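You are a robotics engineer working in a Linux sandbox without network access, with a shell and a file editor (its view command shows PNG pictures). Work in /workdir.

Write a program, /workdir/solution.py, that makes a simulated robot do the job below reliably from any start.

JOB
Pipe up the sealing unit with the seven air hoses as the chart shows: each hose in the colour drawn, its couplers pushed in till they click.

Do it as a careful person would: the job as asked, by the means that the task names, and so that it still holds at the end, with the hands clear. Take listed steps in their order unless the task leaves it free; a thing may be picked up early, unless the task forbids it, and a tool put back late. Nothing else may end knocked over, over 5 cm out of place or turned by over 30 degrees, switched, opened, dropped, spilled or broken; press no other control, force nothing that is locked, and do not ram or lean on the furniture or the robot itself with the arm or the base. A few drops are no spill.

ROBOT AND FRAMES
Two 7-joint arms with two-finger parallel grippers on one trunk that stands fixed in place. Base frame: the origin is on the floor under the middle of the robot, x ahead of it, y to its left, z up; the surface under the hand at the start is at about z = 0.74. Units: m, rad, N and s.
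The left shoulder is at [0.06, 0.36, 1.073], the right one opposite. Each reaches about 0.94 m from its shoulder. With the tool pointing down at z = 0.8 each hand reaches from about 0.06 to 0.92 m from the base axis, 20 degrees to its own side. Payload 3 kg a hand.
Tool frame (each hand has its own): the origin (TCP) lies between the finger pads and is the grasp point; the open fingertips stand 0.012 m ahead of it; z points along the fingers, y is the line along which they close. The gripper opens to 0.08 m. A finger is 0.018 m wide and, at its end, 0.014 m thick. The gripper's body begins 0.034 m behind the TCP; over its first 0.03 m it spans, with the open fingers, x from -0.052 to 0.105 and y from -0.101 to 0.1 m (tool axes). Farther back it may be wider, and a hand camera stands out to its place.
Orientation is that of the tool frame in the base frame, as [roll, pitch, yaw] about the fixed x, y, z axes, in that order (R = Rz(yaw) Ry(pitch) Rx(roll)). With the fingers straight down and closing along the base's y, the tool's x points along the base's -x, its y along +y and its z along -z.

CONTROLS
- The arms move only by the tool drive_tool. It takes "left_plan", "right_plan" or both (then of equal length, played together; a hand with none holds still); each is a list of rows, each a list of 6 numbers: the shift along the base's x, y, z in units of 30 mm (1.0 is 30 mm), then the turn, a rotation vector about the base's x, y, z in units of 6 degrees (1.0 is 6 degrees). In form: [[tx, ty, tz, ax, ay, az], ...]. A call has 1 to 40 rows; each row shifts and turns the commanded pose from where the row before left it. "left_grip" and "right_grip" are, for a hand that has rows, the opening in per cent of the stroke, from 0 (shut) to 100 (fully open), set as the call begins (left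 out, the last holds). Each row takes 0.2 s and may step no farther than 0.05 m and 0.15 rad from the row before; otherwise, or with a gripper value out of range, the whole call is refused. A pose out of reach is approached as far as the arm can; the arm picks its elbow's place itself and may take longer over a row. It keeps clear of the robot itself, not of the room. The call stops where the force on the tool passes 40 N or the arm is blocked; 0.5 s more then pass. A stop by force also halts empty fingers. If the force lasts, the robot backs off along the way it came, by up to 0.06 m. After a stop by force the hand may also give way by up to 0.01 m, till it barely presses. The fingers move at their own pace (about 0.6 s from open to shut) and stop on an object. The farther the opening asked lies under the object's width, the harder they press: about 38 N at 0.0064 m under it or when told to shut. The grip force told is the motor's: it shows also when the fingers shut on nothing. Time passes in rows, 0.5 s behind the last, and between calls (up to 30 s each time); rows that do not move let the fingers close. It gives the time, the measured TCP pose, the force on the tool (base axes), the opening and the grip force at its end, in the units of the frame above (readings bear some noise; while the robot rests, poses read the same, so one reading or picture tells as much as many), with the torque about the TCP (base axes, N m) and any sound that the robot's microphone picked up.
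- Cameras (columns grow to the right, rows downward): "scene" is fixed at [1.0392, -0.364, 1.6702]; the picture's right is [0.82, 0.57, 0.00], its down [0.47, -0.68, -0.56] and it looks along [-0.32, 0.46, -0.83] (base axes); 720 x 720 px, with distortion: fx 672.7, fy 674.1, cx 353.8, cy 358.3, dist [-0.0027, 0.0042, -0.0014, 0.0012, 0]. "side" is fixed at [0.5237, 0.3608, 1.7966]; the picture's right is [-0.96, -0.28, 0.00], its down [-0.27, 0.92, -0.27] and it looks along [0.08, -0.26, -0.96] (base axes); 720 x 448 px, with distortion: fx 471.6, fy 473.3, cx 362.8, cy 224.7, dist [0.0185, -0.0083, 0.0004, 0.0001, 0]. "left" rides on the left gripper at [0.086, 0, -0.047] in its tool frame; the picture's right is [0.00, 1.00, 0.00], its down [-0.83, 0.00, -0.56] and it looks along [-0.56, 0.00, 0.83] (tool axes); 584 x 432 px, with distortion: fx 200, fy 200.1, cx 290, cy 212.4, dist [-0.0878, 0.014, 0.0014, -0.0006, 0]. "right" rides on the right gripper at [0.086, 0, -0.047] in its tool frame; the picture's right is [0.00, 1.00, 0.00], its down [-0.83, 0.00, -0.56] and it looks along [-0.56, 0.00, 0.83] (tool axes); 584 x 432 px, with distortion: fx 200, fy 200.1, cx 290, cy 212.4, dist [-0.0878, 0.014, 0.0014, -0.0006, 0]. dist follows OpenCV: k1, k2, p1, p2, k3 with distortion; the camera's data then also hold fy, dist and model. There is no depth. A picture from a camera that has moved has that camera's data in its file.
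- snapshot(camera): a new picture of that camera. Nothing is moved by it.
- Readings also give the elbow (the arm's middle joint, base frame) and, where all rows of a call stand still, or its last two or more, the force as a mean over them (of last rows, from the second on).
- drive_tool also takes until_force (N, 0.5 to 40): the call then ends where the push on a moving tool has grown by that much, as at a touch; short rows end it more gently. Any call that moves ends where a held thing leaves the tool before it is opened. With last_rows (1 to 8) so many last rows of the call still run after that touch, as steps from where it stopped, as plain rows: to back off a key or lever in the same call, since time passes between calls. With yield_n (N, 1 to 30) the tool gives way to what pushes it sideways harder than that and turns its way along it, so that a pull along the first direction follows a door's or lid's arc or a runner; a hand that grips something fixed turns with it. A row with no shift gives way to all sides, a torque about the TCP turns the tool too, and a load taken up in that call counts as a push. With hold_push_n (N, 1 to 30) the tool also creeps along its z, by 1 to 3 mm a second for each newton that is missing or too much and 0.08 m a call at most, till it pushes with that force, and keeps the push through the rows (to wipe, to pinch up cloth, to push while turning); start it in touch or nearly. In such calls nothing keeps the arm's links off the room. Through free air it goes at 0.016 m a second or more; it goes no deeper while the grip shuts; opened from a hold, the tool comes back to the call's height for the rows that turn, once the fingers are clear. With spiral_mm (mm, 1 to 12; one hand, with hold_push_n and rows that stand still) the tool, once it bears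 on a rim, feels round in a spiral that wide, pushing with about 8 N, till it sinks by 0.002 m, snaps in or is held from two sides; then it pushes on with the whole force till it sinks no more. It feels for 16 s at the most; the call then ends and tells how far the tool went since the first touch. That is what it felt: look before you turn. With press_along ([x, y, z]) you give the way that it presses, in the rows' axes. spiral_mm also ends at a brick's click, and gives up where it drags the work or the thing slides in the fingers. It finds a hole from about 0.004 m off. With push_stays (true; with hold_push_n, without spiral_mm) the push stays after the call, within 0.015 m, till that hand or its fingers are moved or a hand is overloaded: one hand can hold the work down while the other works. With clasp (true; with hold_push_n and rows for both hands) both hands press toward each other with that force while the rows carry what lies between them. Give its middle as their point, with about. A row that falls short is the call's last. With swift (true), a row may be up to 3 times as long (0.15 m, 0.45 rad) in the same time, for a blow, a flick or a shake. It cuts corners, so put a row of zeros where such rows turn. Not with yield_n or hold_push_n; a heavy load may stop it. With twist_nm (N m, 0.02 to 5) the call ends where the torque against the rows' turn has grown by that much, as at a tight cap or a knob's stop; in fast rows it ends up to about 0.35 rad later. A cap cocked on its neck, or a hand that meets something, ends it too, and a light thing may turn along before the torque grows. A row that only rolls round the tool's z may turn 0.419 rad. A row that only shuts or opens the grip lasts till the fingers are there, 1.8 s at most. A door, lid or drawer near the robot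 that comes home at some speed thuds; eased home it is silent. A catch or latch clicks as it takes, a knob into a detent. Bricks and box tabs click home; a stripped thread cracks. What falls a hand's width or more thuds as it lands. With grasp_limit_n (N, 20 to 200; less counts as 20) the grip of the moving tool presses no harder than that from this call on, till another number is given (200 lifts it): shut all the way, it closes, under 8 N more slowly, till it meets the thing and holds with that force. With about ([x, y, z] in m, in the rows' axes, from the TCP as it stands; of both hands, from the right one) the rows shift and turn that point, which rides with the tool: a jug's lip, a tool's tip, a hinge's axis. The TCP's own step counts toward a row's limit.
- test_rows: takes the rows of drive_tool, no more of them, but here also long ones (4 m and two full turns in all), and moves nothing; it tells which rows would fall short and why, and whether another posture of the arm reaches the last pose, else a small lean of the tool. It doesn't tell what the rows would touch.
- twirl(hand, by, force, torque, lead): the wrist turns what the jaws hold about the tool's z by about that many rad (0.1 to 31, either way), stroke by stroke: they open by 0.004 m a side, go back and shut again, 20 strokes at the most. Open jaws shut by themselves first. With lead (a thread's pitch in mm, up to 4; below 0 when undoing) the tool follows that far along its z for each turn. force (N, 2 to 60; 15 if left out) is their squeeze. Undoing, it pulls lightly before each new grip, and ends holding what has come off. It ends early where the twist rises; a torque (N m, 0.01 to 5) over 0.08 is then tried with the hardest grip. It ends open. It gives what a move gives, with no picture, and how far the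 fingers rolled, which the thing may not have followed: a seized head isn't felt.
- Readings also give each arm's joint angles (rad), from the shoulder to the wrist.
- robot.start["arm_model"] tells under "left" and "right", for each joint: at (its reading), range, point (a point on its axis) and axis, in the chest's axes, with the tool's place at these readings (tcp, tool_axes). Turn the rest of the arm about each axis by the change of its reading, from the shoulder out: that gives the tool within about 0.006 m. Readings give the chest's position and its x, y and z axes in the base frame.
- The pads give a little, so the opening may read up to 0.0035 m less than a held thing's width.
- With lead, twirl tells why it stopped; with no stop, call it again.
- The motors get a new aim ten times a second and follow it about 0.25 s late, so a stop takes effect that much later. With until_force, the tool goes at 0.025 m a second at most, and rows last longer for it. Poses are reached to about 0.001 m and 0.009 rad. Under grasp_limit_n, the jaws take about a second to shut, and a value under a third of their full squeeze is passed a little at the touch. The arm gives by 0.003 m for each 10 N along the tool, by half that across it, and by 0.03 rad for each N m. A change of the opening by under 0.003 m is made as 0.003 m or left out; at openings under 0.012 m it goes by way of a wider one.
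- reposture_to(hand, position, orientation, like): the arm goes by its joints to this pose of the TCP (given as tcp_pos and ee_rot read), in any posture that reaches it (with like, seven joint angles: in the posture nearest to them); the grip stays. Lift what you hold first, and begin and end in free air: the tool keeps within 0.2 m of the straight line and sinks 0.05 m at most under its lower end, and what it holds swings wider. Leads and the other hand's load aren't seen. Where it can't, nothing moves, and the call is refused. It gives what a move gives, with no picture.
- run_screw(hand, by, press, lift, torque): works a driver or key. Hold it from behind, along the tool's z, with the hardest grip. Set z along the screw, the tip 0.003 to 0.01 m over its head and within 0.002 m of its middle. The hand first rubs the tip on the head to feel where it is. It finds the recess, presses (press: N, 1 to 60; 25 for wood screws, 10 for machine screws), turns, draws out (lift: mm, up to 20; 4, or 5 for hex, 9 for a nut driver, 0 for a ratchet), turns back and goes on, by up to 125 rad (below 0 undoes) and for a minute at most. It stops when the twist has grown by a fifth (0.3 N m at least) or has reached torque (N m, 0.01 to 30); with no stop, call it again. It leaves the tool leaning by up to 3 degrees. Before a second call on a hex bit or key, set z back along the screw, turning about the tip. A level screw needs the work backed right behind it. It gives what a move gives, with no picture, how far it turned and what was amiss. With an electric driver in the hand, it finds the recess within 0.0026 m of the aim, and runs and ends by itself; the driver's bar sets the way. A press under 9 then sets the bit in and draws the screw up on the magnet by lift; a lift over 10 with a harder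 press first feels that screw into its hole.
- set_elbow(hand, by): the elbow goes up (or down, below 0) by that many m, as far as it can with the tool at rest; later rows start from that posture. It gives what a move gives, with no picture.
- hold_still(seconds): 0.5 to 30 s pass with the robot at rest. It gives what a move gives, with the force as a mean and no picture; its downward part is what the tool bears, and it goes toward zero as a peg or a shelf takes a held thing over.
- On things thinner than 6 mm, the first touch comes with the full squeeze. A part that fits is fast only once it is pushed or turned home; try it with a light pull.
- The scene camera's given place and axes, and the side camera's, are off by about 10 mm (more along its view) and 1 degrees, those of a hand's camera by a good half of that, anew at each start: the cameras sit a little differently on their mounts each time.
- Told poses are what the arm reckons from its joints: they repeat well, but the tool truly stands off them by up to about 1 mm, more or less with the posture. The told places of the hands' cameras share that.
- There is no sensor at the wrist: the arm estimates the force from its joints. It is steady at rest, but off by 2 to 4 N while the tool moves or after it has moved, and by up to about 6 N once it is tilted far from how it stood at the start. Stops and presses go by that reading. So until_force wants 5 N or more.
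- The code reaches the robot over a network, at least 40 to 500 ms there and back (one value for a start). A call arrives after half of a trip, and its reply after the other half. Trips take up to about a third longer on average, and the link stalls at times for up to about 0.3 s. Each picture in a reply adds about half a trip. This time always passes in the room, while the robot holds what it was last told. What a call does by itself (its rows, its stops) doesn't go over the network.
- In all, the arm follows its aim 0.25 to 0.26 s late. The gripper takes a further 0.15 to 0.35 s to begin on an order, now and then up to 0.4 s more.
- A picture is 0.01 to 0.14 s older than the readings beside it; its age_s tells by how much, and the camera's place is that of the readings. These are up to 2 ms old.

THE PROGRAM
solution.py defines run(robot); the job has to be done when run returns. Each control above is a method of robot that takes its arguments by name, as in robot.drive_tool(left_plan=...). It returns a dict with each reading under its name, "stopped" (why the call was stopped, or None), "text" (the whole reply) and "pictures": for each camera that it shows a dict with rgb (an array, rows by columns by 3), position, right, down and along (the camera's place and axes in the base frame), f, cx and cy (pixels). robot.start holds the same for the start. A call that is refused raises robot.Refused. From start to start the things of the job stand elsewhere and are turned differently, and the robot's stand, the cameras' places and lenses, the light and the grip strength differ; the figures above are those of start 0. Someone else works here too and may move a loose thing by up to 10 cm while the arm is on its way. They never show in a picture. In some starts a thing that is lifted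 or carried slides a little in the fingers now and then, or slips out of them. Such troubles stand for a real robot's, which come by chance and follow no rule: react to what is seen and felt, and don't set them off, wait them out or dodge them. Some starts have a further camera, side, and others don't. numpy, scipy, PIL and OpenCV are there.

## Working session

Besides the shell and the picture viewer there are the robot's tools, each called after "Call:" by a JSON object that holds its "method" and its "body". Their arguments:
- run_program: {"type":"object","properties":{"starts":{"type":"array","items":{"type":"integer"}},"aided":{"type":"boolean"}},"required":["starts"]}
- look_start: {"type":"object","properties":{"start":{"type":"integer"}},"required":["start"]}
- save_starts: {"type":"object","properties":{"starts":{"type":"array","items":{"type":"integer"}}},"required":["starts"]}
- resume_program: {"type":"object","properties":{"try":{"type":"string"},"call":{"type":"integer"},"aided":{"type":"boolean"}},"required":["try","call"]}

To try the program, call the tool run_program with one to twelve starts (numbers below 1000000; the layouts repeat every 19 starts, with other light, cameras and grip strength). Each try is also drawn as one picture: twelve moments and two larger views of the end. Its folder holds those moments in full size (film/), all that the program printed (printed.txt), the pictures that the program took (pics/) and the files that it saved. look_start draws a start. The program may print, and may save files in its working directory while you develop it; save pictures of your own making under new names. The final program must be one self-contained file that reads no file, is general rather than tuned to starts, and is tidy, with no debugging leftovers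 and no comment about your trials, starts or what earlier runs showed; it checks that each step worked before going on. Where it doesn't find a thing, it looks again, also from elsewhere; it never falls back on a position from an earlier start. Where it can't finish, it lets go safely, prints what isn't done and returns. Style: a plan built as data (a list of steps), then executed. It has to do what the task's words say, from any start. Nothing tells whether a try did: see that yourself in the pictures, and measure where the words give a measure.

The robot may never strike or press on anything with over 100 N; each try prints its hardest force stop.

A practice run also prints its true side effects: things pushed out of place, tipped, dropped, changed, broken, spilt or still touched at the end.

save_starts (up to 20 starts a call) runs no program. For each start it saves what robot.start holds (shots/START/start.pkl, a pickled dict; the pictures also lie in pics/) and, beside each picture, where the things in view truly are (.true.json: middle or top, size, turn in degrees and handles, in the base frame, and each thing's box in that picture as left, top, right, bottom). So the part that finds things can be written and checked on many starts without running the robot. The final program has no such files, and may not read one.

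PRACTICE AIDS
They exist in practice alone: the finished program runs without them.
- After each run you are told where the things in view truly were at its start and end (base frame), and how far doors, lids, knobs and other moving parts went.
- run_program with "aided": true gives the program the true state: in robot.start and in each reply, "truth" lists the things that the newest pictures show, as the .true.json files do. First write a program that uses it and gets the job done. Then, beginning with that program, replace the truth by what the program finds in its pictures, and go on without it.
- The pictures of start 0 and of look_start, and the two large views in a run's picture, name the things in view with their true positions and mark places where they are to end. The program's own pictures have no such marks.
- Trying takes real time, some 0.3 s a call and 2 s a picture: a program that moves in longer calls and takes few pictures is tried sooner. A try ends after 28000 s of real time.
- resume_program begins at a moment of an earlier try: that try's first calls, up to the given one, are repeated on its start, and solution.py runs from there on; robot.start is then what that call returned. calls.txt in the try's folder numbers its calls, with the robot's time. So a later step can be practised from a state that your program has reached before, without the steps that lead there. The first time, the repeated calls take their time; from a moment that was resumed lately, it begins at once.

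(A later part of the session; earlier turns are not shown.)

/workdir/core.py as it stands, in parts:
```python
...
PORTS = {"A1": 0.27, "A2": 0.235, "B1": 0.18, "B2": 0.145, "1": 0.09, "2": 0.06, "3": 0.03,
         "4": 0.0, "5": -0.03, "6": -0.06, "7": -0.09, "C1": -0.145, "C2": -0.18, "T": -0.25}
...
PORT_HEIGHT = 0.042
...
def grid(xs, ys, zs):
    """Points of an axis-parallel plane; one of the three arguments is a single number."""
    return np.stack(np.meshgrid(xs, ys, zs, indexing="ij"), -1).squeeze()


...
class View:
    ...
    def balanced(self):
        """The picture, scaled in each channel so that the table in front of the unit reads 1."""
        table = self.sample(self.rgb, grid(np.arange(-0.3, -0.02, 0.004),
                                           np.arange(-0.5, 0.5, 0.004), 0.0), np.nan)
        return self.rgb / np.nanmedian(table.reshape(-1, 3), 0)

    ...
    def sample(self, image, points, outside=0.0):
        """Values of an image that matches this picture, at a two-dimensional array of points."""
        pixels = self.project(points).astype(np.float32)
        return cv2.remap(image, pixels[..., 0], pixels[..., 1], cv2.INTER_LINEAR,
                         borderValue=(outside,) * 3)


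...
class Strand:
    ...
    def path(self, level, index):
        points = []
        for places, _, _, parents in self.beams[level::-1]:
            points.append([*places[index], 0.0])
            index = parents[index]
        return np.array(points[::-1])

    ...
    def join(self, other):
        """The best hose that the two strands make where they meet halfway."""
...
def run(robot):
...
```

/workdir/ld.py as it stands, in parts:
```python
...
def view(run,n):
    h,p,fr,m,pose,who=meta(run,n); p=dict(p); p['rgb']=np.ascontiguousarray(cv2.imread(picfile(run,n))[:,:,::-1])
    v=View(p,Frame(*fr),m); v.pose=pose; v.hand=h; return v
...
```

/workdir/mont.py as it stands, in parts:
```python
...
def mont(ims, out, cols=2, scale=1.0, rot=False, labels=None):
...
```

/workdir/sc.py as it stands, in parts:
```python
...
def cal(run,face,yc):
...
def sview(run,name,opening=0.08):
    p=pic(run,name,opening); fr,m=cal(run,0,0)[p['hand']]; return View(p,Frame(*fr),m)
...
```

Call:
{"method": "run_program", "body": {"starts": [190,191,194,195,199,200,201,203,204,205,206,208]}}

```text
start 190: the program ran to its end; ended at 1085 s after 378 calls; force stops 0; side effects: none; picture: runs/045_start190/film.png
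truly, at the start (base frame, m): black air hose middle [0.445, 0.377, 0.743]; black coupler middle [0.458, 0.251, 0.747], turned -164.0 degrees; black coupler middle [0.501, 0.264, 0.747], turned -164.0 degrees; blue air hose middle [0.616, -0.251, 0.743]; blue coupler middle [0.553, -0.141, 0.747], turned -169.0 degrees; blue coupler middle [0.595, -0.126, 0.747], turned 124.0 degrees; black air hose middle [0.716, 0.278, 0.743]; black coupler middle [0.681, 0.156, 0.747], turned 0.0 degrees; black coupler middle [0.726, 0.151, 0.747], turned 153.0 degrees; blue air hose middle [0.637, 0.373, 0.743]; blue coupler middle [0.576, 0.262, 0.747], turned 137.0 degrees; blue coupler middle [0.619, 0.248, 0.747], turned 136.0 degrees; yellow air hose middle [0.55, -0.108, 0.743]; yellow coupler middle [0.61, -0.014, 0.747], turned 147.0 degrees; yellow coupler middle [0.652, -0.029, 0.747], turned 130.0 degrees; black air hose middle [0.724, -0.274, 0.743]
truly, at the end (base frame, m): black air hose middle [0.642, 0.154, 0.771]; black coupler middle [0.748, 0.235, 0.782], turned -90.0 degrees; black coupler middle [0.747, 0.031, 0.782], turned -94.0 degrees; blue air hose middle [0.627, -0.121, 0.769]; blue coupler middle [0.748, -0.145, 0.782], turned -89.0 degrees; blue coupler middle [0.748, -0.09, 0.782], turned -90.0 degrees; black air hose middle [0.638, 0.136, 0.764]; black coupler middle [0.748, 0.145, 0.782], turned 89.0 degrees; black coupler middle [0.748, 0.09, 0.782], turned 84.0 degrees; blue air hose middle [0.638, 0.141, 0.766]; blue coupler middle [0.748, 0.18, 0.782], turned 88.0 degrees; blue coupler middle [0.748, 0.061, 0.782], turned 88.0 degrees; yellow air hose middle [0.643, -0.144, 0.785]; yellow coupler middle [0.748, -0.25, 0.781], turned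 69.0 degrees; yellow coupler middle [0.747, -0.031, 0.782], turned -82.0 degrees; black air hose middle [0.631, -0.111, 0.767]
black hose from 1 to B2: clicked into port 1
black hose from 1 to B2: clicked into port B2
blue hose from 2 to B1: clicked into port 2
blue hose from 2 to B1: clicked into port B1
black hose from 3 to A2: clicked into port 3
black hose from 3 to A2: clicked into port A2
blue hose from 7 to C1: clicked into port 7
blue hose from 7 to C1: clicked into port C1
black hose from 6 to C2: clicked into port C2
black hose from 6 to C2: clicked into port 6
yellow hose from 5 to T: clicked into port T
yellow hose from 5 to T: clicked into port 5
blue hose from 4 to A1: clicked into port 4
blue hose from 4 to A1: clicked into port A1

start 191: the program ran to its end; ended at 895 s after 329 calls; force stops 0; side effects: none; picture: runs/045_start191/film.png
truly, at the start (base frame, m): black air hose middle [0.621, 0.304, 0.743]; black coupler middle [0.573, 0.187, 0.747], turned -4.0 degrees; black coupler middle [0.618, 0.177, 0.747], turned 144.0 degrees; blue air hose middle [0.467, -0.252, 0.743]; blue coupler middle [0.483, -0.127, 0.747], turned 146.0 degrees; blue coupler middle [0.526, -0.14, 0.747], turned 105.0 degrees; black air hose middle [0.605, 0.393, 0.745]; black coupler middle [0.658, 0.277, 0.747], turned 34.0 degrees; black coupler middle [0.695, 0.304, 0.747], turned -66.0 degrees; blue air hose middle [0.513, 0.412, 0.743]; blue coupler middle [0.54, 0.29, 0.747], turned 63.0 degrees; blue coupler middle [0.581, 0.306, 0.747], turned -172.0 degrees; yellow air hose middle [0.455, -0.044, 0.743]; yellow coupler middle [0.466, 0.082, 0.747], turned 27.0 degrees; yellow coupler middle [0.509, 0.07, 0.747], turned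 137.0 degrees; black air hose middle [0.645, -0.213, 0.743]
truly, at the end (base frame, m): black air hose middle [0.632, 0.159, 0.759]; black coupler middle [0.748, 0.195, 0.782], turned 89.0 degrees; black coupler middle [0.747, 0.141, 0.782], turned 89.0 degrees; blue air hose middle [0.626, -0.065, 0.765]; blue coupler middle [0.748, -0.095, 0.782], turned -122.0 degrees; blue coupler middle [0.747, -0.041, 0.783], turned 125.0 degrees; black air hose middle [0.635, 0.179, 0.77]; black coupler middle [0.748, 0.285, 0.782], turned 93.0 degrees; black coupler middle [0.747, 0.081, 0.782], turned 86.0 degrees; blue air hose middle [0.65, 0.183, 0.776]; blue coupler middle [0.748, 0.32, 0.782], turned 91.0 degrees; blue coupler middle [0.748, 0.05, 0.782], turned 86.0 degrees; yellow air hose middle [0.637, -0.096, 0.774]; yellow coupler middle [0.748, -0.2, 0.782], turned -91.0 degrees; yellow coupler middle [0.747, 0.019, 0.782], turned 76.0 degrees; black air hose middle [0.636, -0.076, 0.77]
blue hose from 7 to C1: clicked into port 7
blue hose from 7 to C1: clicked into port C1
black hose from 1 to B2: clicked into port B2
black hose from 1 to B2: clicked into port 1
black hose from 6 to C2: clicked into port C2
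black hose from 6 to C2: clicked into port 6
blue hose from 2 to B1: clicked into port B1
blue hose from 2 to B1: clicked into port 2
yellow hose from 5 to T: clicked into port 5
yellow hose from 5 to T: clicked into port T
black hose from 3 to A2: clicked into port A2
black hose from 3 to A2: clicked into port 3
blue hose from 4 to A1: clicked into port A1
blue hose from 4 to A1: clicked into port 4

start 194: the program ran to its end; ended at 848 s after 329 calls; force stops 0; side effects: none; picture: runs/045_start194/film.png
truly, at the start (base frame, m): black air hose middle [0.369, 0.477, 0.744]; black coupler middle [0.387, 0.349, 0.747], turned -170.0 degrees; black coupler middle [0.428, 0.369, 0.747], turned -158.0 degrees; blue air hose middle [0.443, -0.218, 0.743]; blue coupler middle [0.39, -0.103, 0.747], turned 157.0 degrees; blue coupler middle [0.433, -0.091, 0.747], turned 164.0 degrees; black air hose middle [0.545, 0.44, 0.743]; black coupler middle [0.576, 0.317, 0.747], turned 30.0 degrees; black coupler middle [0.617, 0.335, 0.747], turned -176.0 degrees; blue air hose middle [0.44, 0.441, 0.743]; blue coupler middle [0.483, 0.323, 0.747], turned -164.0 degrees; blue coupler middle [0.522, 0.345, 0.747], turned -164.0 degrees; yellow air hose middle [0.455, 0.114, 0.743]; yellow coupler middle [0.367, 0.204, 0.747], turned 160.0 degrees; yellow coupler middle [0.404, 0.23, 0.747], turned -172.0 degrees; black air hose middle [0.496, -0.341, 0.744]
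truly, at the end (base frame, m): black air hose middle [0.535, 0.177, 0.775]; black coupler middle [0.648, 0.285, 0.782], turned -104.0 degrees; black coupler middle [0.648, 0.081, 0.782], turned -93.0 degrees; blue air hose middle [0.529, 0.177, 0.758]; blue coupler middle [0.648, 0.23, 0.782], turned -80.0 degrees; blue coupler middle [0.648, 0.111, 0.782], turned -97.0 degrees; black air hose middle [0.537, 0.16, 0.762]; black coupler middle [0.648, 0.195, 0.782], turned -92.0 degrees; black coupler middle [0.648, 0.14, 0.782], turned 90.0 degrees; blue air hose middle [0.547, 0.186, 0.773]; blue coupler middle [0.648, 0.32, 0.782], turned 112.0 degrees; blue coupler middle [0.647, 0.051, 0.782], turned -93.0 degrees; yellow air hose middle [0.54, -0.084, 0.777]; yellow coupler middle [0.648, -0.2, 0.782], turned -85.0 degrees; yellow coupler middle [0.648, 0.02, 0.782], turned 90.0 degrees; black air hose middle [0.529, -0.074, 0.76]
black hose from 1 to B2: clicked into port B2
black hose from 1 to B2: clicked into port 1
blue hose from 7 to C1: clicked into port C1
blue hose from 7 to C1: clicked into port 7
black hose from 6 to C2: clicked into port 6
black hose from 6 to C2: clicked into port C2
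blue hose from 2 to B1: clicked into port B1
blue hose from 2 to B1: clicked into port 2
black hose from 3 to A2: clicked into port A2
black hose from 3 to A2: clicked into port 3
blue hose from 4 to A1: clicked into port A1
blue hose from 4 to A1: clicked into port 4
yellow hose from 5 to T: clicked into port T
yellow hose from 5 to T: clicked into port 5

start 195: the program ran to its end; ended at 908 s after 377 calls; force stops 0; side effects: none; picture: runs/045_start195/film.png
truly, at the start (base frame, m): black air hose middle [0.395, 0.298, 0.742]; black coupler middle [0.428, 0.176, 0.747], turned -155.0 degrees; black coupler middle [0.469, 0.195, 0.747], turned -155.0 degrees; blue air hose middle [0.432, -0.399, 0.743]; blue coupler middle [0.434, -0.272, 0.747], turned 152.0 degrees; blue coupler middle [0.478, -0.281, 0.747], turned 109.0 degrees; black air hose middle [0.643, 0.339, 0.743]; black coupler middle [0.612, 0.22, 0.747], turned 20.0 degrees; black coupler middle [0.649, 0.21, 0.747], turned 85.0 degrees; blue air hose middle [0.572, 0.211, 0.743]; blue coupler middle [0.578, 0.085, 0.747], turned 158.0 degrees; blue coupler middle [0.622, 0.094, 0.747], turned -177.0 degrees; yellow air hose middle [0.455, -0.153, 0.743]; yellow coupler middle [0.425, -0.038, 0.747], turned -174.0 degrees; yellow coupler middle [0.468, -0.024, 0.747], turned 180.0 degrees; black air hose middle [0.629, -0.307, 0.743]
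truly, at the end (base frame, m): black air hose middle [0.606, 0.109, 0.762]; black coupler middle [0.698, 0.185, 0.782], turned -90.0 degrees; black coupler middle [0.697, -0.019, 0.782], turned -93.0 degrees; blue air hose middle [0.613, 0.084, 0.773]; blue coupler middle [0.698, 0.22, 0.782], turned -91.0 degrees; blue coupler middle [0.698, -0.05, 0.782], turned -85.0 degrees; black air hose middle [0.583, 0.078, 0.763]; black coupler middle [0.698, 0.095, 0.782], turned -89.0 degrees; black coupler middle [0.698, 0.04, 0.782], turned -94.0 degrees; blue air hose middle [0.589, 0.074, 0.756]; blue coupler middle [0.698, 0.13, 0.782], turned -90.0 degrees; blue coupler middle [0.697, 0.011, 0.783], turned 75.0 degrees; yellow air hose middle [0.585, -0.187, 0.778]; yellow coupler middle [0.697, -0.081, 0.782], turned -84.0 degrees; yellow coupler middle [0.698, -0.3, 0.782], turned -83.0 degrees; black air hose middle [0.59, -0.157, 0.762]
blue hose from 2 to B1: clicked into port B1
blue hose from 2 to B1: clicked into port 2
black hose from 1 to B2: clicked into port 1
black hose from 1 to B2: clicked into port B2
black hose from 6 to C2: clicked into port C2
black hose from 6 to C2: clicked into port 6
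black hose from 3 to A2: clicked into port 3
black hose from 3 to A2: clicked into port A2
blue hose from 7 to C1: clicked into port C1
blue hose from 7 to C1: clicked into port 7
yellow hose from 5 to T: clicked into port T
yellow hose from 5 to T: clicked into port 5
blue hose from 4 to A1: clicked into port 4
blue hose from 4 to A1: clicked into port A1

start 199: the program ran to its end; ended at 1389 s after 529 calls; force stops 0; side effects: none; picture: runs/045_start199/film.png
truly, at the start (base frame, m): black air hose middle [0.522, 0.297, 0.745]; black coupler middle [0.463, 0.179, 0.747], turned -37.0 degrees; black coupler middle [0.486, 0.187, 0.747], turned -36.0 degrees; blue air hose middle [0.568, -0.245, 0.743]; blue coupler middle [0.567, -0.117, 0.747], turned 51.0 degrees; blue coupler middle [0.611, -0.128, 0.747], turned 165.0 degrees; black air hose middle [0.639, 0.332, 0.743]; black coupler middle [0.662, 0.207, 0.747], turned 26.0 degrees; black coupler middle [0.704, 0.223, 0.747], turned -180.0 degrees; blue air hose middle [0.525, 0.228, 0.743]; blue coupler middle [0.566, 0.107, 0.747], turned 165.0 degrees; blue coupler middle [0.604, 0.132, 0.747], turned -173.0 degrees; yellow air hose middle [0.497, -0.089, 0.743]; yellow coupler middle [0.497, 0.037, 0.747], turned 116.0 degrees; yellow coupler middle [0.541, 0.03, 0.747], turned 144.0 degrees; black air hose middle [0.601, -0.365, 0.744]
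truly, at the end (base frame, m): black air hose middle [0.638, 0.127, 0.76]; black coupler middle [0.748, 0.235, 0.782], turned -108.0 degrees; black coupler middle [0.747, 0.031, 0.782], turned 90.0 degrees; blue air hose middle [0.668, 0.107, 0.772]; blue coupler middle [0.748, 0.27, 0.782], turned 92.0 degrees; blue coupler middle [0.748, 0.0, 0.782], turned -88.0 degrees; black air hose middle [0.628, 0.113, 0.756]; black coupler middle [0.747, 0.09, 0.782], turned 69.0 degrees; black coupler middle [0.748, 0.145, 0.782], turned 96.0 degrees; blue air hose middle [0.644, 0.16, 0.77]; blue coupler middle [0.748, 0.18, 0.782], turned 89.0 degrees; blue coupler middle [0.747, 0.061, 0.782], turned 88.0 degrees; yellow air hose middle [0.643, -0.133, 0.764]; yellow coupler middle [0.748, -0.25, 0.782], turned 88.0 degrees; yellow coupler middle [0.747, -0.031, 0.782], turned 96.0 degrees; black air hose middle [0.633, -0.108, 0.769]
black hose from 1 to B2: clicked into port 1
black hose from 1 to B2: clicked into port B2
yellow hose from 5 to T: clicked into port T
yellow hose from 5 to T: clicked into port 5
blue hose from 7 to C1: clicked into port C1
blue hose from 7 to C1: clicked into port 7
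black hose from 6 to C2: clicked into port C2
black hose from 6 to C2: clicked into port 6
blue hose from 2 to B1: clicked into port B1
blue hose from 2 to B1: clicked into port 2
black hose from 3 to A2: clicked into port A2
black hose from 3 to A2: clicked into port 3
blue hose from 4 to A1: clicked into port A1
trying again: the hose does not lie as it seemed to
trying again: the hose does not lie as it seemed to
port B1 is not plugged
trying again: the hose does not lie as it seemed to
blue hose from 2 to B1: clicked into port B1
blue hose from 4 to A1: clicked into port 4

start 200: the program ran to its end; ended at 931 s after 342 calls; force stops 0; side effects: none; picture: runs/045_start200/film.png
truly, at the start (base frame, m): black air hose middle [0.446, 0.367, 0.742]; black coupler middle [0.477, 0.244, 0.747], turned -156.0 degrees; black coupler middle [0.518, 0.263, 0.747], turned -156.0 degrees; blue air hose middle [0.524, -0.322, 0.744]; blue coupler middle [0.468, -0.209, 0.747], turned 36.0 degrees; blue coupler middle [0.509, -0.196, 0.747], turned 10.0 degrees; black air hose middle [0.569, 0.247, 0.744]; black coupler middle [0.602, 0.124, 0.747], turned -158.0 degrees; black coupler middle [0.644, 0.144, 0.747], turned -157.0 degrees; blue air hose middle [0.554, 0.361, 0.743]; blue coupler middle [0.577, 0.237, 0.747], turned 33.0 degrees; blue coupler middle [0.619, 0.254, 0.747], turned -176.0 degrees; yellow air hose middle [0.549, -0.1, 0.743]; yellow coupler middle [0.604, 0.013, 0.747], turned 134.0 degrees; yellow coupler middle [0.642, -0.011, 0.747], turned 138.0 degrees; black air hose middle [0.56, -0.209, 0.743]
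truly, at the end (base frame, m): black air hose middle [0.638, 0.141, 0.765]; black coupler middle [0.748, 0.235, 0.782], turned -89.0 degrees; black coupler middle [0.747, 0.031, 0.782], turned -86.0 degrees; blue air hose middle [0.648, 0.14, 0.766]; blue coupler middle [0.747, 0.001, 0.782], turned -75.0 degrees; blue coupler middle [0.748, 0.27, 0.782], turned 90.0 degrees; black air hose middle [0.63, 0.125, 0.763]; black coupler middle [0.748, 0.145, 0.782], turned -91.0 degrees; black coupler middle [0.747, 0.091, 0.782], turned 88.0 degrees; blue air hose middle [0.63, 0.129, 0.765]; blue coupler middle [0.748, 0.18, 0.782], turned 90.0 degrees; blue coupler middle [0.748, 0.061, 0.782], turned -79.0 degrees; yellow air hose middle [0.637, -0.147, 0.78]; yellow coupler middle [0.748, -0.25, 0.782], turned -92.0 degrees; yellow coupler middle [0.748, -0.03, 0.782], turned 86.0 degrees; black air hose middle [0.637, -0.138, 0.769]
blue hose from 7 to C1: clicked into port C1
blue hose from 7 to C1: clicked into port 7
black hose from 1 to B2: clicked into port B2
black hose from 1 to B2: clicked into port 1
blue hose from 2 to B1: clicked into port 2
blue hose from 2 to B1: clicked into port B1
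black hose from 3 to A2: clicked into port 3
black hose from 3 to A2: clicked into port A2
blue hose from 4 to A1: clicked into port 4
blue hose from 4 to A1: clicked into port A1
black hose from 6 to C2: clicked into port 6
black hose from 6 to C2: clicked into port C2
yellow hose from 5 to T: clicked into port 5
yellow hose from 5 to T: clicked into port T

start 201: the program ran to its end; ended at 1033 s after 413 calls; force stops 0; side effects: none; picture: runs/045_start201/film.png
truly, at the start (base frame, m): black air hose middle [0.547, 0.372, 0.744]; black coupler middle [0.493, 0.257, 0.747], turned -52.0 degrees; black coupler middle [0.536, 0.246, 0.747], turned 87.0 degrees; blue air hose middle [0.378, -0.353, 0.741]; blue coupler middle [0.42, -0.234, 0.747], turned -30.0 degrees; blue coupler middle [0.459, -0.257, 0.747], turned -29.0 degrees; black air hose middle [0.517, 0.2, 0.743]; black coupler middle [0.56, 0.081, 0.747], turned 38.0 degrees; black coupler middle [0.599, 0.103, 0.747], turned 69.0 degrees; blue air hose middle [0.489, 0.244, 0.745]; blue coupler middle [0.463, 0.118, 0.747], turned -5.0 degrees; blue coupler middle [0.506, 0.122, 0.747], turned -2.0 degrees; yellow air hose middle [0.438, -0.166, 0.743]; yellow coupler middle [0.422, -0.056, 0.747], turned 160.0 degrees; yellow coupler middle [0.467, -0.057, 0.747], turned 162.0 degrees; black air hose middle [0.592, -0.255, 0.743]
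truly, at the end (base frame, m): black air hose middle [0.589, 0.075, 0.773]; black coupler middle [0.698, 0.185, 0.782], turned -97.0 degrees; black coupler middle [0.698, -0.02, 0.782], turned 90.0 degrees; blue air hose middle [0.579, 0.065, 0.765]; blue coupler middle [0.698, 0.01, 0.782], turned -90.0 degrees; blue coupler middle [0.698, 0.13, 0.782], turned -90.0 degrees; black air hose middle [0.576, 0.081, 0.768]; black coupler middle [0.698, 0.095, 0.782], turned 89.0 degrees; black coupler middle [0.698, 0.04, 0.782], turned -91.0 degrees; blue air hose middle [0.603, 0.079, 0.764]; blue coupler middle [0.698, 0.22, 0.782], turned 95.0 degrees; blue coupler middle [0.698, -0.05, 0.782], turned 86.0 degrees; yellow air hose middle [0.599, -0.194, 0.761]; yellow coupler middle [0.698, -0.3, 0.782], turned 93.0 degrees; yellow coupler middle [0.698, -0.08, 0.782], turned -84.0 degrees; black air hose middle [0.582, -0.167, 0.769]
blue hose from 7 to C1: clicked into port 7
blue hose from 7 to C1: clicked into port C1
trying again: the hose does not lie as it seemed to
yellow hose from 5 to T: clicked into port 5
yellow hose from 5 to T: clicked into port T
black hose from 6 to C2: clicked into port C2
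black hose from 6 to C2: clicked into port 6
blue hose from 2 to B1: clicked into port B1
blue hose from 2 to B1: clicked into port 2
blue hose from 4 to A1: clicked into port A1
blue hose from 4 to A1: clicked into port 4
trying again: the hose does not lie as it seemed to
black hose from 1 to B2: clicked into port 1
black hose from 1 to B2: clicked into port B2
black hose from 3 to A2: clicked into port A2
black hose from 3 to A2: clicked into port 3

start 203: the program ran to its end; ended at 938 s after 380 calls; force stops 0; side effects: none; picture: runs/045_start203/film.png
truly, at the start (base frame, m): black air hose middle [0.594, 0.268, 0.743]; black coupler middle [0.561, 0.146, 0.747], turned 2.0 degrees; black coupler middle [0.606, 0.142, 0.747], turned 151.0 degrees; blue air hose middle [0.552, -0.363, 0.743]; blue coupler middle [0.492, -0.251, 0.747], turned -177.0 degrees; blue coupler middle [0.535, -0.238, 0.747], turned 139.0 degrees; black air hose middle [0.629, 0.419, 0.743]; black coupler middle [0.654, 0.295, 0.747], turned 28.0 degrees; black coupler middle [0.695, 0.311, 0.747], turned -167.0 degrees; blue air hose middle [0.731, 0.332, 0.746]; blue coupler middle [0.667, 0.231, 0.747], turned -24.0 degrees; blue coupler middle [0.704, 0.206, 0.747], turned 143.0 degrees; yellow air hose middle [0.53, 0.079, 0.743]; yellow coupler middle [0.475, 0.192, 0.747], turned 144.0 degrees; yellow coupler middle [0.518, 0.205, 0.747], turned 168.0 degrees; black air hose middle [0.577, -0.226, 0.743]
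truly, at the end (base frame, m): black air hose middle [0.633, 0.154, 0.756]; black coupler middle [0.748, 0.195, 0.782], turned 96.0 degrees; black coupler middle [0.748, 0.141, 0.782], turned -89.0 degrees; blue air hose middle [0.673, 0.186, 0.775]; blue coupler middle [0.748, 0.32, 0.782], turned -91.0 degrees; blue coupler middle [0.748, 0.05, 0.782], turned -77.0 degrees; black air hose middle [0.634, 0.184, 0.766]; black coupler middle [0.748, 0.08, 0.782], turned -99.0 degrees; black coupler middle [0.748, 0.285, 0.782], turned 92.0 degrees; blue air hose middle [0.632, 0.188, 0.761]; blue coupler middle [0.748, 0.23, 0.782], turned -89.0 degrees; blue coupler middle [0.748, 0.111, 0.782], turned -95.0 degrees; yellow air hose middle [0.638, -0.097, 0.778]; yellow coupler middle [0.748, -0.2, 0.782], turned -91.0 degrees; yellow coupler middle [0.748, 0.02, 0.782], turned 78.0 degrees; black air hose middle [0.639, -0.088, 0.771]
black hose from 1 to B2: clicked into port 1
black hose from 1 to B2: clicked into port B2
blue hose from 2 to B1: clicked into port 2
blue hose from 2 to B1: clicked into port B1
black hose from 3 to A2: clicked into port 3
black hose from 3 to A2: clicked into port A2
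blue hose from 7 to C1: clicked into port 7
blue hose from 7 to C1: clicked into port C1
black hose from 6 to C2: clicked into port 6
black hose from 6 to C2: clicked into port C2
yellow hose from 5 to T: clicked into port 5
yellow hose from 5 to T: clicked into port T
blue hose from 4 to A1: clicked into port 4
blue hose from 4 to A1: clicked into port A1

start 204: the program ran to its end; ended at 1047 s after 388 calls; force stops 0; side effects: none; picture: runs/045_start204/film.png
truly, at the start (base frame, m): black air hose middle [0.582, 0.267, 0.743]; black coupler middle [0.536, 0.152, 0.747], turned 3.0 degrees; black coupler middle [0.579, 0.137, 0.747], turned 156.0 degrees; blue air hose middle [0.498, -0.293, 0.743]; blue coupler middle [0.425, -0.19, 0.747], turned 176.0 degrees; blue coupler middle [0.465, -0.17, 0.747], turned 163.0 degrees; black air hose middle [0.678, 0.324, 0.743]; black coupler middle [0.626, 0.21, 0.747], turned -17.0 degrees; black coupler middle [0.668, 0.196, 0.747], turned 154.0 degrees; blue air hose middle [0.557, 0.388, 0.744]; blue coupler middle [0.542, 0.262, 0.747], turned -179.0 degrees; blue coupler middle [0.587, 0.265, 0.747], turned -20.0 degrees; yellow air hose middle [0.467, -0.092, 0.743]; yellow coupler middle [0.495, 0.021, 0.747], turned 160.0 degrees; yellow coupler middle [0.54, 0.015, 0.747], turned 153.0 degrees; black air hose middle [0.614, -0.338, 0.743]
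truly, at the end (base frame, m): black air hose middle [0.601, 0.199, 0.765]; black coupler middle [0.698, 0.285, 0.782], turned -117.0 degrees; black coupler middle [0.698, 0.08, 0.782], turned 97.0 degrees; blue air hose middle [0.599, 0.182, 0.767]; blue coupler middle [0.698, 0.05, 0.782], turned -119.0 degrees; blue coupler middle [0.698, 0.32, 0.782], turned -53.0 degrees; black air hose middle [0.58, 0.166, 0.761]; black coupler middle [0.698, 0.195, 0.782], turned -94.0 degrees; black coupler middle [0.698, 0.14, 0.782], turned 89.0 degrees; blue air hose middle [0.579, 0.176, 0.761]; blue coupler middle [0.698, 0.23, 0.782], turned 90.0 degrees; blue coupler middle [0.698, 0.11, 0.782], turned -94.0 degrees; yellow air hose middle [0.595, -0.088, 0.792]; yellow coupler middle [0.698, -0.2, 0.782], turned 80.0 degrees; yellow coupler middle [0.698, 0.02, 0.782], turned 93.0 degrees; black air hose middle [0.58, -0.078, 0.77]
blue hose from 7 to C1: clicked into port C1
blue hose from 7 to C1: clicked into port 7
black hose from 6 to C2: clicked into port 6
black hose from 6 to C2: clicked into port C2
trying again: the hose does not lie as it seemed to
yellow hose from 5 to T: clicked into port T
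yellow hose from 5 to T: clicked into port 5
black hose from 1 to B2: clicked into port B2
black hose from 1 to B2: clicked into port 1
blue hose from 2 to B1: clicked into port 2
blue hose from 2 to B1: clicked into port B1
blue hose from 4 to A1: clicked into port A1
blue hose from 4 to A1: clicked into port 4
black hose from 3 to A2: clicked into port 3
black hose from 3 to A2: clicked into port A2

start 205: the program ran to its end; ended at 1063 s after 414 calls; force stops 1, the hardest at 40 N; side effects: none; picture: runs/045_start205/film.png
truly, at the start (base frame, m): black air hose middle [0.514, 0.289, 0.743]; black coupler middle [0.472, 0.17, 0.747], turned -4.0 degrees; black coupler middle [0.516, 0.162, 0.747], turned 150.0 degrees; blue air hose middle [0.486, -0.401, 0.743]; blue coupler middle [0.482, -0.275, 0.747], turned 166.0 degrees; blue coupler middle [0.526, -0.281, 0.747], turned 93.0 degrees; black air hose middle [0.697, 0.142, 0.744]; black coupler middle [0.626, 0.04, 0.747], turned -25.0 degrees; black coupler middle [0.665, 0.018, 0.747], turned 146.0 degrees; blue air hose middle [0.643, 0.101, 0.743]; blue coupler middle [0.572, -0.004, 0.747], turned 124.0 degrees; blue coupler middle [0.613, -0.022, 0.747], turned 127.0 degrees; yellow air hose middle [0.522, -0.194, 0.743]; yellow coupler middle [0.561, -0.099, 0.747], turned 168.0 degrees; yellow coupler middle [0.606, -0.099, 0.747], turned 150.0 degrees; black air hose middle [0.592, -0.293, 0.743]
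truly, at the end (base frame, m): black air hose middle [0.631, 0.012, 0.762]; black coupler middle [0.748, 0.045, 0.782], turned -89.0 degrees; black coupler middle [0.747, -0.009, 0.782], turned -103.0 degrees; blue air hose middle [0.626, -0.211, 0.765]; blue coupler middle [0.748, -0.245, 0.782], turned 90.0 degrees; blue coupler middle [0.748, -0.19, 0.782], turned 86.0 degrees; black air hose middle [0.642, 0.044, 0.76]; black coupler middle [0.748, 0.135, 0.782], turned -14.0 degrees; black coupler middle [0.747, -0.069, 0.782], turned 167.0 degrees; blue air hose middle [0.652, 0.032, 0.766]; blue coupler middle [0.748, 0.17, 0.782], turned 121.0 degrees; blue coupler middle [0.748, -0.1, 0.782], turned -91.0 degrees; yellow air hose middle [0.651, -0.242, 0.775]; yellow coupler middle [0.748, -0.35, 0.782], turned 85.0 degrees; yellow coupler middle [0.748, -0.13, 0.782], turned 94.0 degrees; black air hose middle [0.635, -0.222, 0.772]
black hose from 6 to C2: clicked into port 6
black hose from 6 to C2: clicked into port C2
blue hose from 7 to C1: clicked into port 7
blue hose from 7 to C1: clicked into port C1
yellow hose from 5 to T: clicked into port T
yellow hose from 5 to T: clicked into port 5
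black hose from 1 to B2: clicked into port 1
black hose from 1 to B2: clicked into port B2
black hose from 3 to A2: clicked into port 3
black hose from 3 to A2: clicked into port A2
blue hose from 2 to B1: clicked into port 2
blue hose from 2 to B1: clicked into port B1
blue hose from 4 to A1: clicked into port A1
blue hose from 4 to A1: clicked into port 4

start 206: the program ran to its end; ended at 1112 s after 420 calls; force stops 0; side effects: none; picture: runs/045_start206/film.png
truly, at the start (base frame, m): black air hose middle [0.433, 0.284, 0.743]; black coupler middle [0.463, 0.198, 0.747], turned -13.0 degrees; black coupler middle [0.505, 0.185, 0.747], turned 153.0 degrees; blue air hose middle [0.478, -0.178, 0.743]; blue coupler middle [0.458, -0.061, 0.747], turned -172.0 degrees; blue coupler middle [0.501, -0.05, 0.747], turned 61.0 degrees; black air hose middle [0.607, 0.327, 0.743]; black coupler middle [0.566, 0.207, 0.747], turned -3.0 degrees; black coupler middle [0.61, 0.2, 0.747], turned 151.0 degrees; blue air hose middle [0.47, 0.423, 0.743]; blue coupler middle [0.441, 0.3, 0.747], turned 11.0 degrees; blue coupler middle [0.486, 0.298, 0.747], turned 151.0 degrees; yellow air hose middle [0.405, 0.033, 0.743]; yellow coupler middle [0.362, 0.152, 0.747], turned 123.0 degrees; yellow coupler middle [0.407, 0.16, 0.747], turned 152.0 degrees; black air hose middle [0.54, -0.169, 0.743]
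truly, at the end (base frame, m): black air hose middle [0.556, 0.109, 0.757]; black coupler middle [0.647, 0.141, 0.782], turned 87.0 degrees; black coupler middle [0.648, 0.195, 0.782], turned -93.0 degrees; blue air hose middle [0.528, -0.074, 0.758]; blue coupler middle [0.647, -0.094, 0.782], turned 90.0 degrees; blue coupler middle [0.648, -0.04, 0.782], turned 98.0 degrees; black air hose middle [0.541, 0.176, 0.764]; black coupler middle [0.648, 0.285, 0.782], turned 144.0 degrees; black coupler middle [0.647, 0.081, 0.782], turned 86.0 degrees; blue air hose middle [0.529, 0.176, 0.767]; blue coupler middle [0.648, 0.23, 0.782], turned -89.0 degrees; blue coupler middle [0.647, 0.11, 0.781], turned -111.0 degrees; yellow air hose middle [0.536, -0.093, 0.767]; yellow coupler middle [0.648, 0.02, 0.782], turned -89.0 degrees; yellow coupler middle [0.648, -0.2, 0.782], turned 89.0 degrees; black air hose middle [0.537, -0.066, 0.764]
blue hose from 7 to C1: clicked into port 7
blue hose from 7 to C1: clicked into port C1
black hose from 1 to B2: clicked into port B2
black hose from 1 to B2: clicked into port 1
black hose from 3 to A2: clicked into port A2
black hose from 3 to A2: clicked into port 3
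blue hose from 2 to B1: clicked into port 2
blue hose from 2 to B1: clicked into port B1
black hose from 6 to C2: clicked into port C2
trying again: the hose does not lie as it seemed to
black hose from 6 to C2: clicked into port 6
yellow hose from 5 to T: clicked into port T
yellow hose from 5 to T: clicked into port 5
blue hose from 4 to A1: clicked into port A1
blue hose from 4 to A1: clicked into port 4

start 208: the program ran to its end; ended at 1158 s after 443 calls; force stops 0; side effects: none; picture: runs/045_start208/film.png
truly, at the start (base frame, m): black air hose middle [0.626, 0.17, 0.743]; black coupler middle [0.535, 0.082, 0.747], turned -28.0 degrees; black coupler middle [0.571, 0.056, 0.747], turned 113.0 degrees; blue air hose middle [0.543, -0.277, 0.743]; blue coupler middle [0.51, -0.178, 0.747], turned -147.0 degrees; blue coupler middle [0.545, -0.149, 0.747], turned 60.0 degrees; black air hose middle [0.608, 0.309, 0.743]; black coupler middle [0.588, 0.184, 0.747], turned 8.0 degrees; black coupler middle [0.634, 0.185, 0.747], turned 149.0 degrees; blue air hose middle [0.421, 0.255, 0.743]; blue coupler middle [0.458, 0.134, 0.747], turned -170.0 degrees; blue coupler middle [0.498, 0.155, 0.747], turned -179.0 degrees; yellow air hose middle [0.489, -0.176, 0.743]; yellow coupler middle [0.475, -0.073, 0.747], turned -164.0 degrees; yellow coupler middle [0.514, -0.051, 0.747], turned 174.0 degrees; black air hose middle [0.634, -0.312, 0.743]
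truly, at the end (base frame, m): black air hose middle [0.58, 0.075, 0.755]; black coupler middle [0.698, 0.04, 0.782], turned -98.0 degrees; black coupler middle [0.698, 0.095, 0.782], turned 91.0 degrees; blue air hose middle [0.582, -0.177, 0.758]; blue coupler middle [0.698, -0.195, 0.782], turned -88.0 degrees; blue coupler middle [0.698, -0.141, 0.782], turned -63.0 degrees; black air hose middle [0.597, 0.099, 0.766]; black coupler middle [0.698, 0.185, 0.782], turned -89.0 degrees; black coupler middle [0.697, -0.019, 0.782], turned -98.0 degrees; blue air hose middle [0.589, 0.089, 0.768]; blue coupler middle [0.698, 0.13, 0.782], turned -13.0 degrees; blue coupler middle [0.698, 0.01, 0.782], turned -92.0 degrees; yellow air hose middle [0.605, -0.199, 0.768]; yellow coupler middle [0.698, -0.3, 0.782], turned 66.0 degrees; yellow coupler middle [0.697, -0.081, 0.782], turned -82.0 degrees; black air hose middle [0.578, -0.182, 0.763]
black hose from 1 to B2: clicked into port 1
trying again: the free end of the black hose from 1 to B2 is not in sight
trying again: the free end of the black hose from 1 to B2 is not in sight
trying again: the free end of the black hose from 1 to B2 is not in sight
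black hose from 1 to B2: clicked into port B2
blue hose from 7 to C1: clicked into port 7
blue hose from 7 to C1: clicked into port C1
blue hose from 2 to B1: clicked into port 2
blue hose from 2 to B1: clicked into port B1
black hose from 3 to A2: clicked into port 3
trying again: the free end of the black hose from 3 to A2 is not in sight
trying again: the free end of the black hose from 3 to A2 is not in sight
black hose from 3 to A2: clicked into port A2
yellow hose from 5 to T: clicked into port T
yellow hose from 5 to T: clicked into port 5
black hose from 6 to C2: clicked into port C2
black hose from 6 to C2: clicked into port 6
blue hose from 4 to A1: clicked into port 4
blue hose from 4 to A1: clicked into port A1
```

```bash
cd /workdir && ls runs/045_start190 runs/045_start190/film && ls runs/045_start190/pics | tail -8 && cat sc.py && cat mont.py
```

```text
runs/045_start190:
calls.txt
film
film.png
pics
printed.txt
solution.py

runs/045_start190/film:
00_0s.png
01_44s.png
02_112s.png
03_142s.png
04_198s.png
05_250s.png
06_354s.png
07_444s.png
08_564s.png
09_699s.png
10_973s.png
11_1085s.png
405_left.json
405_left.png
419_left.json
419_left.png
421_left.json
421_left.png
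425_right.json
425_right.png
"""pictures and state of a self-contained run"""
import os,sys; sys.path.insert(0,'/workdir')
from dev import *
import core
from core import *
np.set_printoptions(precision=3,suppress=True,linewidth=200)
_p=pickle.load(open(sorted(glob.glob('/workdir/runs/033_start121/dbg/*.pkl'))[0],'rb'))[1]
RT=_p['tool'].T@Rof(_p); PT=_p['tool'].T@(np.array(_p['position'])-_p['tcp'])
def pic(run,name,opening=0.08):
    f=glob.glob(f'/workdir/runs/{run}/pics/{name}*.png')[0]; p=loadpic(f)
    p['tool']=Rof(p)@RT.T; p['tcp']=p['position']-p['tool']@PT; p['opening']=opening; p['hand']='left' if 'left' in f else 'right'; return p
def cal(run,face,yc):
    f=f'/workdir/runs/{run}/cal.pkl'
    if not os.path.exists(f):
        C={}
        for h in ('left','right'):
            N=[os.path.basename(x)[:-4] for x in sorted(glob.glob(f'/workdir/runs/{run}/pics/*_{h}.png'))[1:5]]
            fr,m,ok=calibrate([pic(run,n) for n in N],Frame(face,yc,0.74,0)); assert ok
            C[h]=(np.r_[fr.origin,fr.yaw],m)
        pickle.dump(C,open(f,'wb'))
    return pickle.load(open(f,'rb'))
def sview(run,name,opening=0.08):
    p=pic(run,name,opening); fr,m=cal(run,0,0)[p['hand']]; return View(p,Frame(*fr),m)
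class Fake:
    start=pickle.load(open(sorted(glob.glob('/workdir/shots/*/start.pkl'))[0],'rb'))
def setup(f,run,plugged):
    C=cal(run,0,0)
    for a in f.arms: a.refer_to(Frame(*C[a.hand][0])); a.mount=C[a.hand][1]
    f.plugged|=set(plugged); return f
def fitter(run,plugged):
    return setup(Fitter(Fake,[Step((a,b),c) for a,b,c in CHART]),run,plugged)
import sys, cv2, numpy as np
def mont(ims, out, cols=2, scale=1.0, rot=False, labels=None):
    L=[]
    for i,im in enumerate(ims):
        lab=None
        if isinstance(im,str): lab=im.split('/')[-1]; im=cv2.imread(im)
        if labels: lab=labels[i]
        if rot: im=cv2.rotate(im,cv2.ROTATE_180)
        im=cv2.resize(im,None,fx=scale,fy=scale,interpolation=cv2.INTER_CUBIC if scale>=1 else cv2.INTER_AREA)
        if lab: cv2.putText(im,lab,(3,14),0,0.5,(0,0,255),1)
        L.append(im)
    h=max(i.shape[0] for i in L); w=max(i.shape[1] for i in L)
    rows=(len(L)+cols-1)//cols
    M=np.zeros((rows*h,cols*w,3),np.uint8)
    for k,i in enumerate(L): M[k//cols*h:k//cols*h+i.shape[0],k%cols*w:k%cols*w+i.shape[1]]=i
    cv2.imwrite(out,M)
if __name__=='__main__':
    out,cols,scale,rot=sys.argv[1:5]
    mont(sys.argv[5:],out,int(cols),float(scale),rot=='1')
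```

View /workdir/runs/045_start199/film.png

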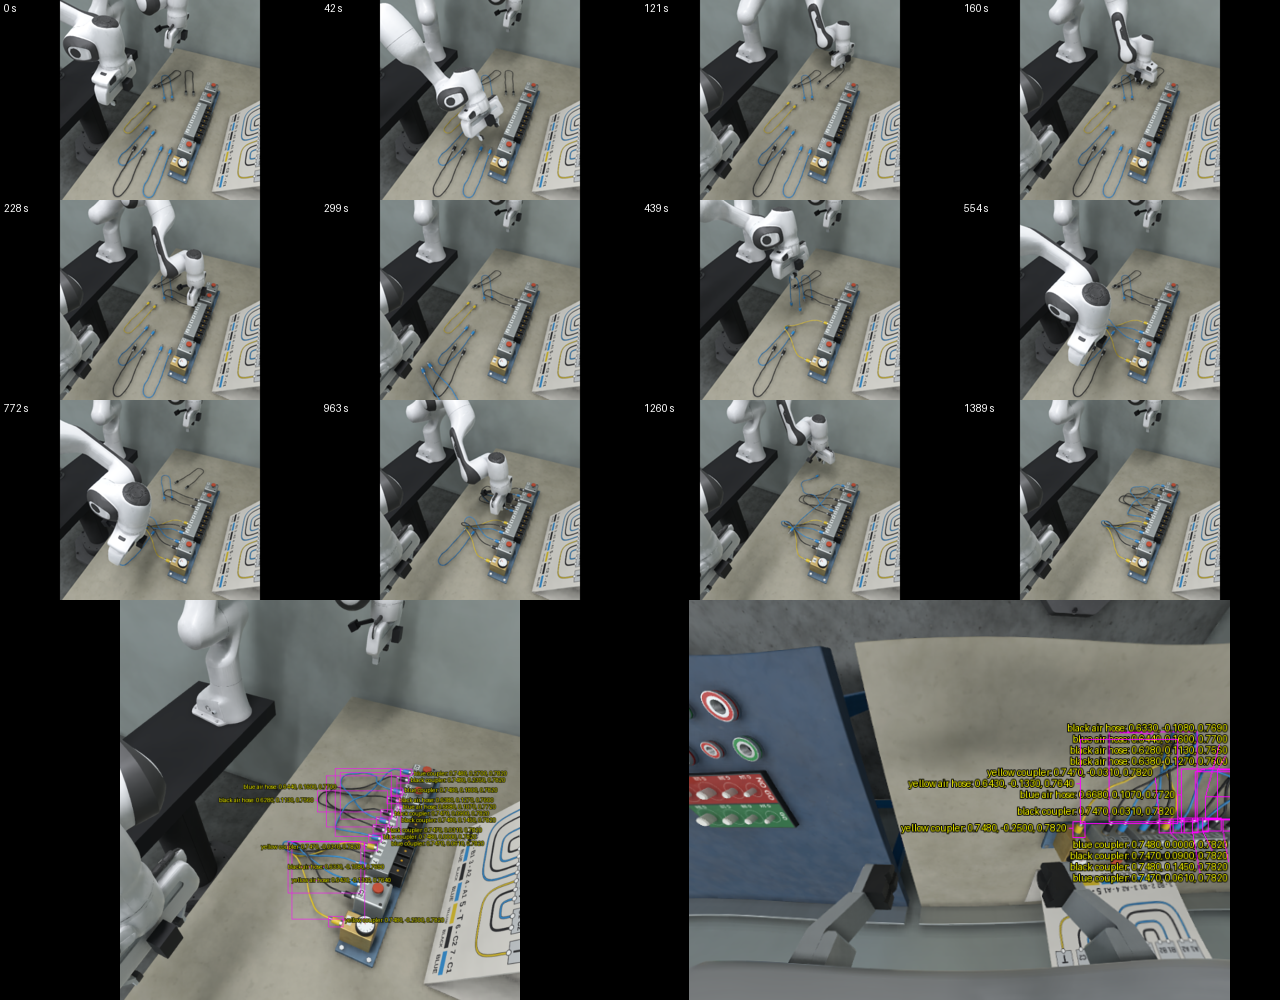

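```bash
cd /workdir && cat > endchk.py <<'EOF'
import sys
from sc import *
from multiprocessing import Pool
LAY={0:(.76,0),1:(.76,.05),2:(.66,0),3:(.66,.1),4:(.66,.05),5:(.71,-.05),6:(.71,-.1),7:(.76,.1),8:(.76,0),9:(.76,0),10:(.76,0),11:(.71,-.05),12:(.66,-.1),13:(.76,.05),14:(.71,.05),15:(.76,-.1),16:(.66,.05),17:(.76,.05),18:(.71,-.05)}
def gap(view,port):
    xs = np.arange(-0.06, 0.0, 0.0005)
    strip = grid(xs, PORTS[port] + np.linspace(-0.001, 0.001, 3), PORT_HEIGHT)
    light = ndimage.uniform_filter1d(view.sample(view.balanced().min(2), strip).mean(1), 15)
    contrast = light[16:-16] - (light[:-32] + light[32:]) / 2
    return -xs[16 + contrast.argmax()]
def one(run):
    s=int(run.split('start')[1]); cal(run,*LAY[s%19])
    N=[os.path.basename(x)[:-4] for x in sorted(glob.glob(f'/workdir/runs/{run}/pics/*.png'))[-3:]]
    V=[sview(run,n) for n in N]
    ys=np.arange(0.33,-0.31,-0.0008); xs=np.arange(0.02,-0.25,-0.0008)
    P=grid(xs,ys,PORT_HEIGHT)
    src=np.argmin([np.abs(P[...,1]-v.origin[1]) for v in V],0)
    im=np.choose(src[...,None],[v.sample(v.balanced()*150,P) for v in V])
    im=np.ascontiguousarray(np.clip(im,0,255).astype(np.uint8)[...,::-1])
    cv2.putText(im,run,(3,im.shape[0]-6),0,0.6,(0,0,255),2)
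    g={p:round(1000*gap(min(V,key=lambda v:abs(v.origin[1]-PORTS[p])),p),1) for p in PORTS}
    return im,g
if __name__=='__main__':
    R=[os.path.basename(r) for r in sorted(glob.glob(f'/workdir/runs/{sys.argv[1]}_*'))]
    with Pool(6) as p: O=p.map(one,R)
    from mont import mont
    for r,(im,g) in zip(R,O): print(r,' '.join(f'{k}:{v}' for k,v in g.items()))
    for k in range(0,len(O),6): mont([o[0] for o in O[k:k+6]],f'v/end{sys.argv[1]}_{k//6}.png',2)
EOF
python3 endchk.py 045
```

```text
045_start190 A1:27.5 A2:27.5 B1:28.0 B2:28.0 1:27.5 2:28.0 3:28.0 4:27.5 5:27.5 6:27.5 7:27.5 C1:27.5 C2:27.5 T:28.5
045_start191 A1:27.5 A2:27.5 B1:27.5 B2:27.0 1:26.5 2:26.5 3:27.0 4:27.0 5:27.5 6:27.0 7:25.5 C1:26.5 C2:26.5 T:26.0
045_start194 A1:28.5 A2:28.0 B1:28.0 B2:28.0 1:27.5 2:27.5 3:27.5 4:28.5 5:27.5 6:27.5 7:27.5 C1:27.5 C2:27.5 T:28.0
045_start195 A1:27.5 A2:27.5 B1:27.5 B2:27.5 1:27.0 2:27.0 3:28.0 4:27.5 5:28.0 6:27.5 7:27.5 C1:27.5 C2:27.5 T:28.0
045_start199 A1:27.5 A2:27.5 B1:27.5 B2:27.5 1:27.5 2:27.5 3:26.5 4:27.0 5:28.5 6:28.0 7:27.5 C1:28.0 C2:27.5 T:28.0
045_start200 A1:27.0 A2:27.5 B1:27.0 B2:27.0 1:27.0 2:27.0 3:26.5 4:27.0 5:27.0 6:27.5 7:27.0 C1:26.5 C2:27.5 T:27.5
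045_start201 A1:27.5 A2:28.0 B1:28.0 B2:27.5 1:28.0 2:27.5 3:27.5 4:28.0 5:29.0 6:28.5 7:27.0 C1:27.5 C2:27.5 T:27.5
045_start203 A1:27.5 A2:27.0 B1:27.5 B2:27.0 1:27.0 2:27.5 3:27.0 4:27.0 5:27.5 6:26.0 7:27.5 C1:28.5 C2:27.5 T:27.5
045_start204 A1:27.5 A2:27.5 B1:27.5 B2:27.5 1:28.0 2:27.0 3:27.0 4:27.5 5:28.0 6:26.5 7:27.5 C1:27.5 C2:27.5 T:27.5
045_start205 A1:27.5 A2:27.0 B1:28.0 B2:27.5 1:27.5 2:27.5 3:27.5 4:27.5 5:28.0 6:27.0 7:27.5 C1:27.5 C2:28.0 T:28.0
045_start206 A1:28.5 A2:27.5 B1:27.5 B2:27.5 1:27.5 2:28.0 3:27.5 4:26.5 5:27.0 6:26.5 7:26.0 C1:26.5 C2:25.5 T:26.0
045_start208 A1:27.5 A2:27.5 B1:27.5 B2:27.5 1:26.5 2:26.5 3:27.0 4:27.0 5:27.0 6:26.5 7:27.0 C1:27.5 C2:27.5 T:28.0
```

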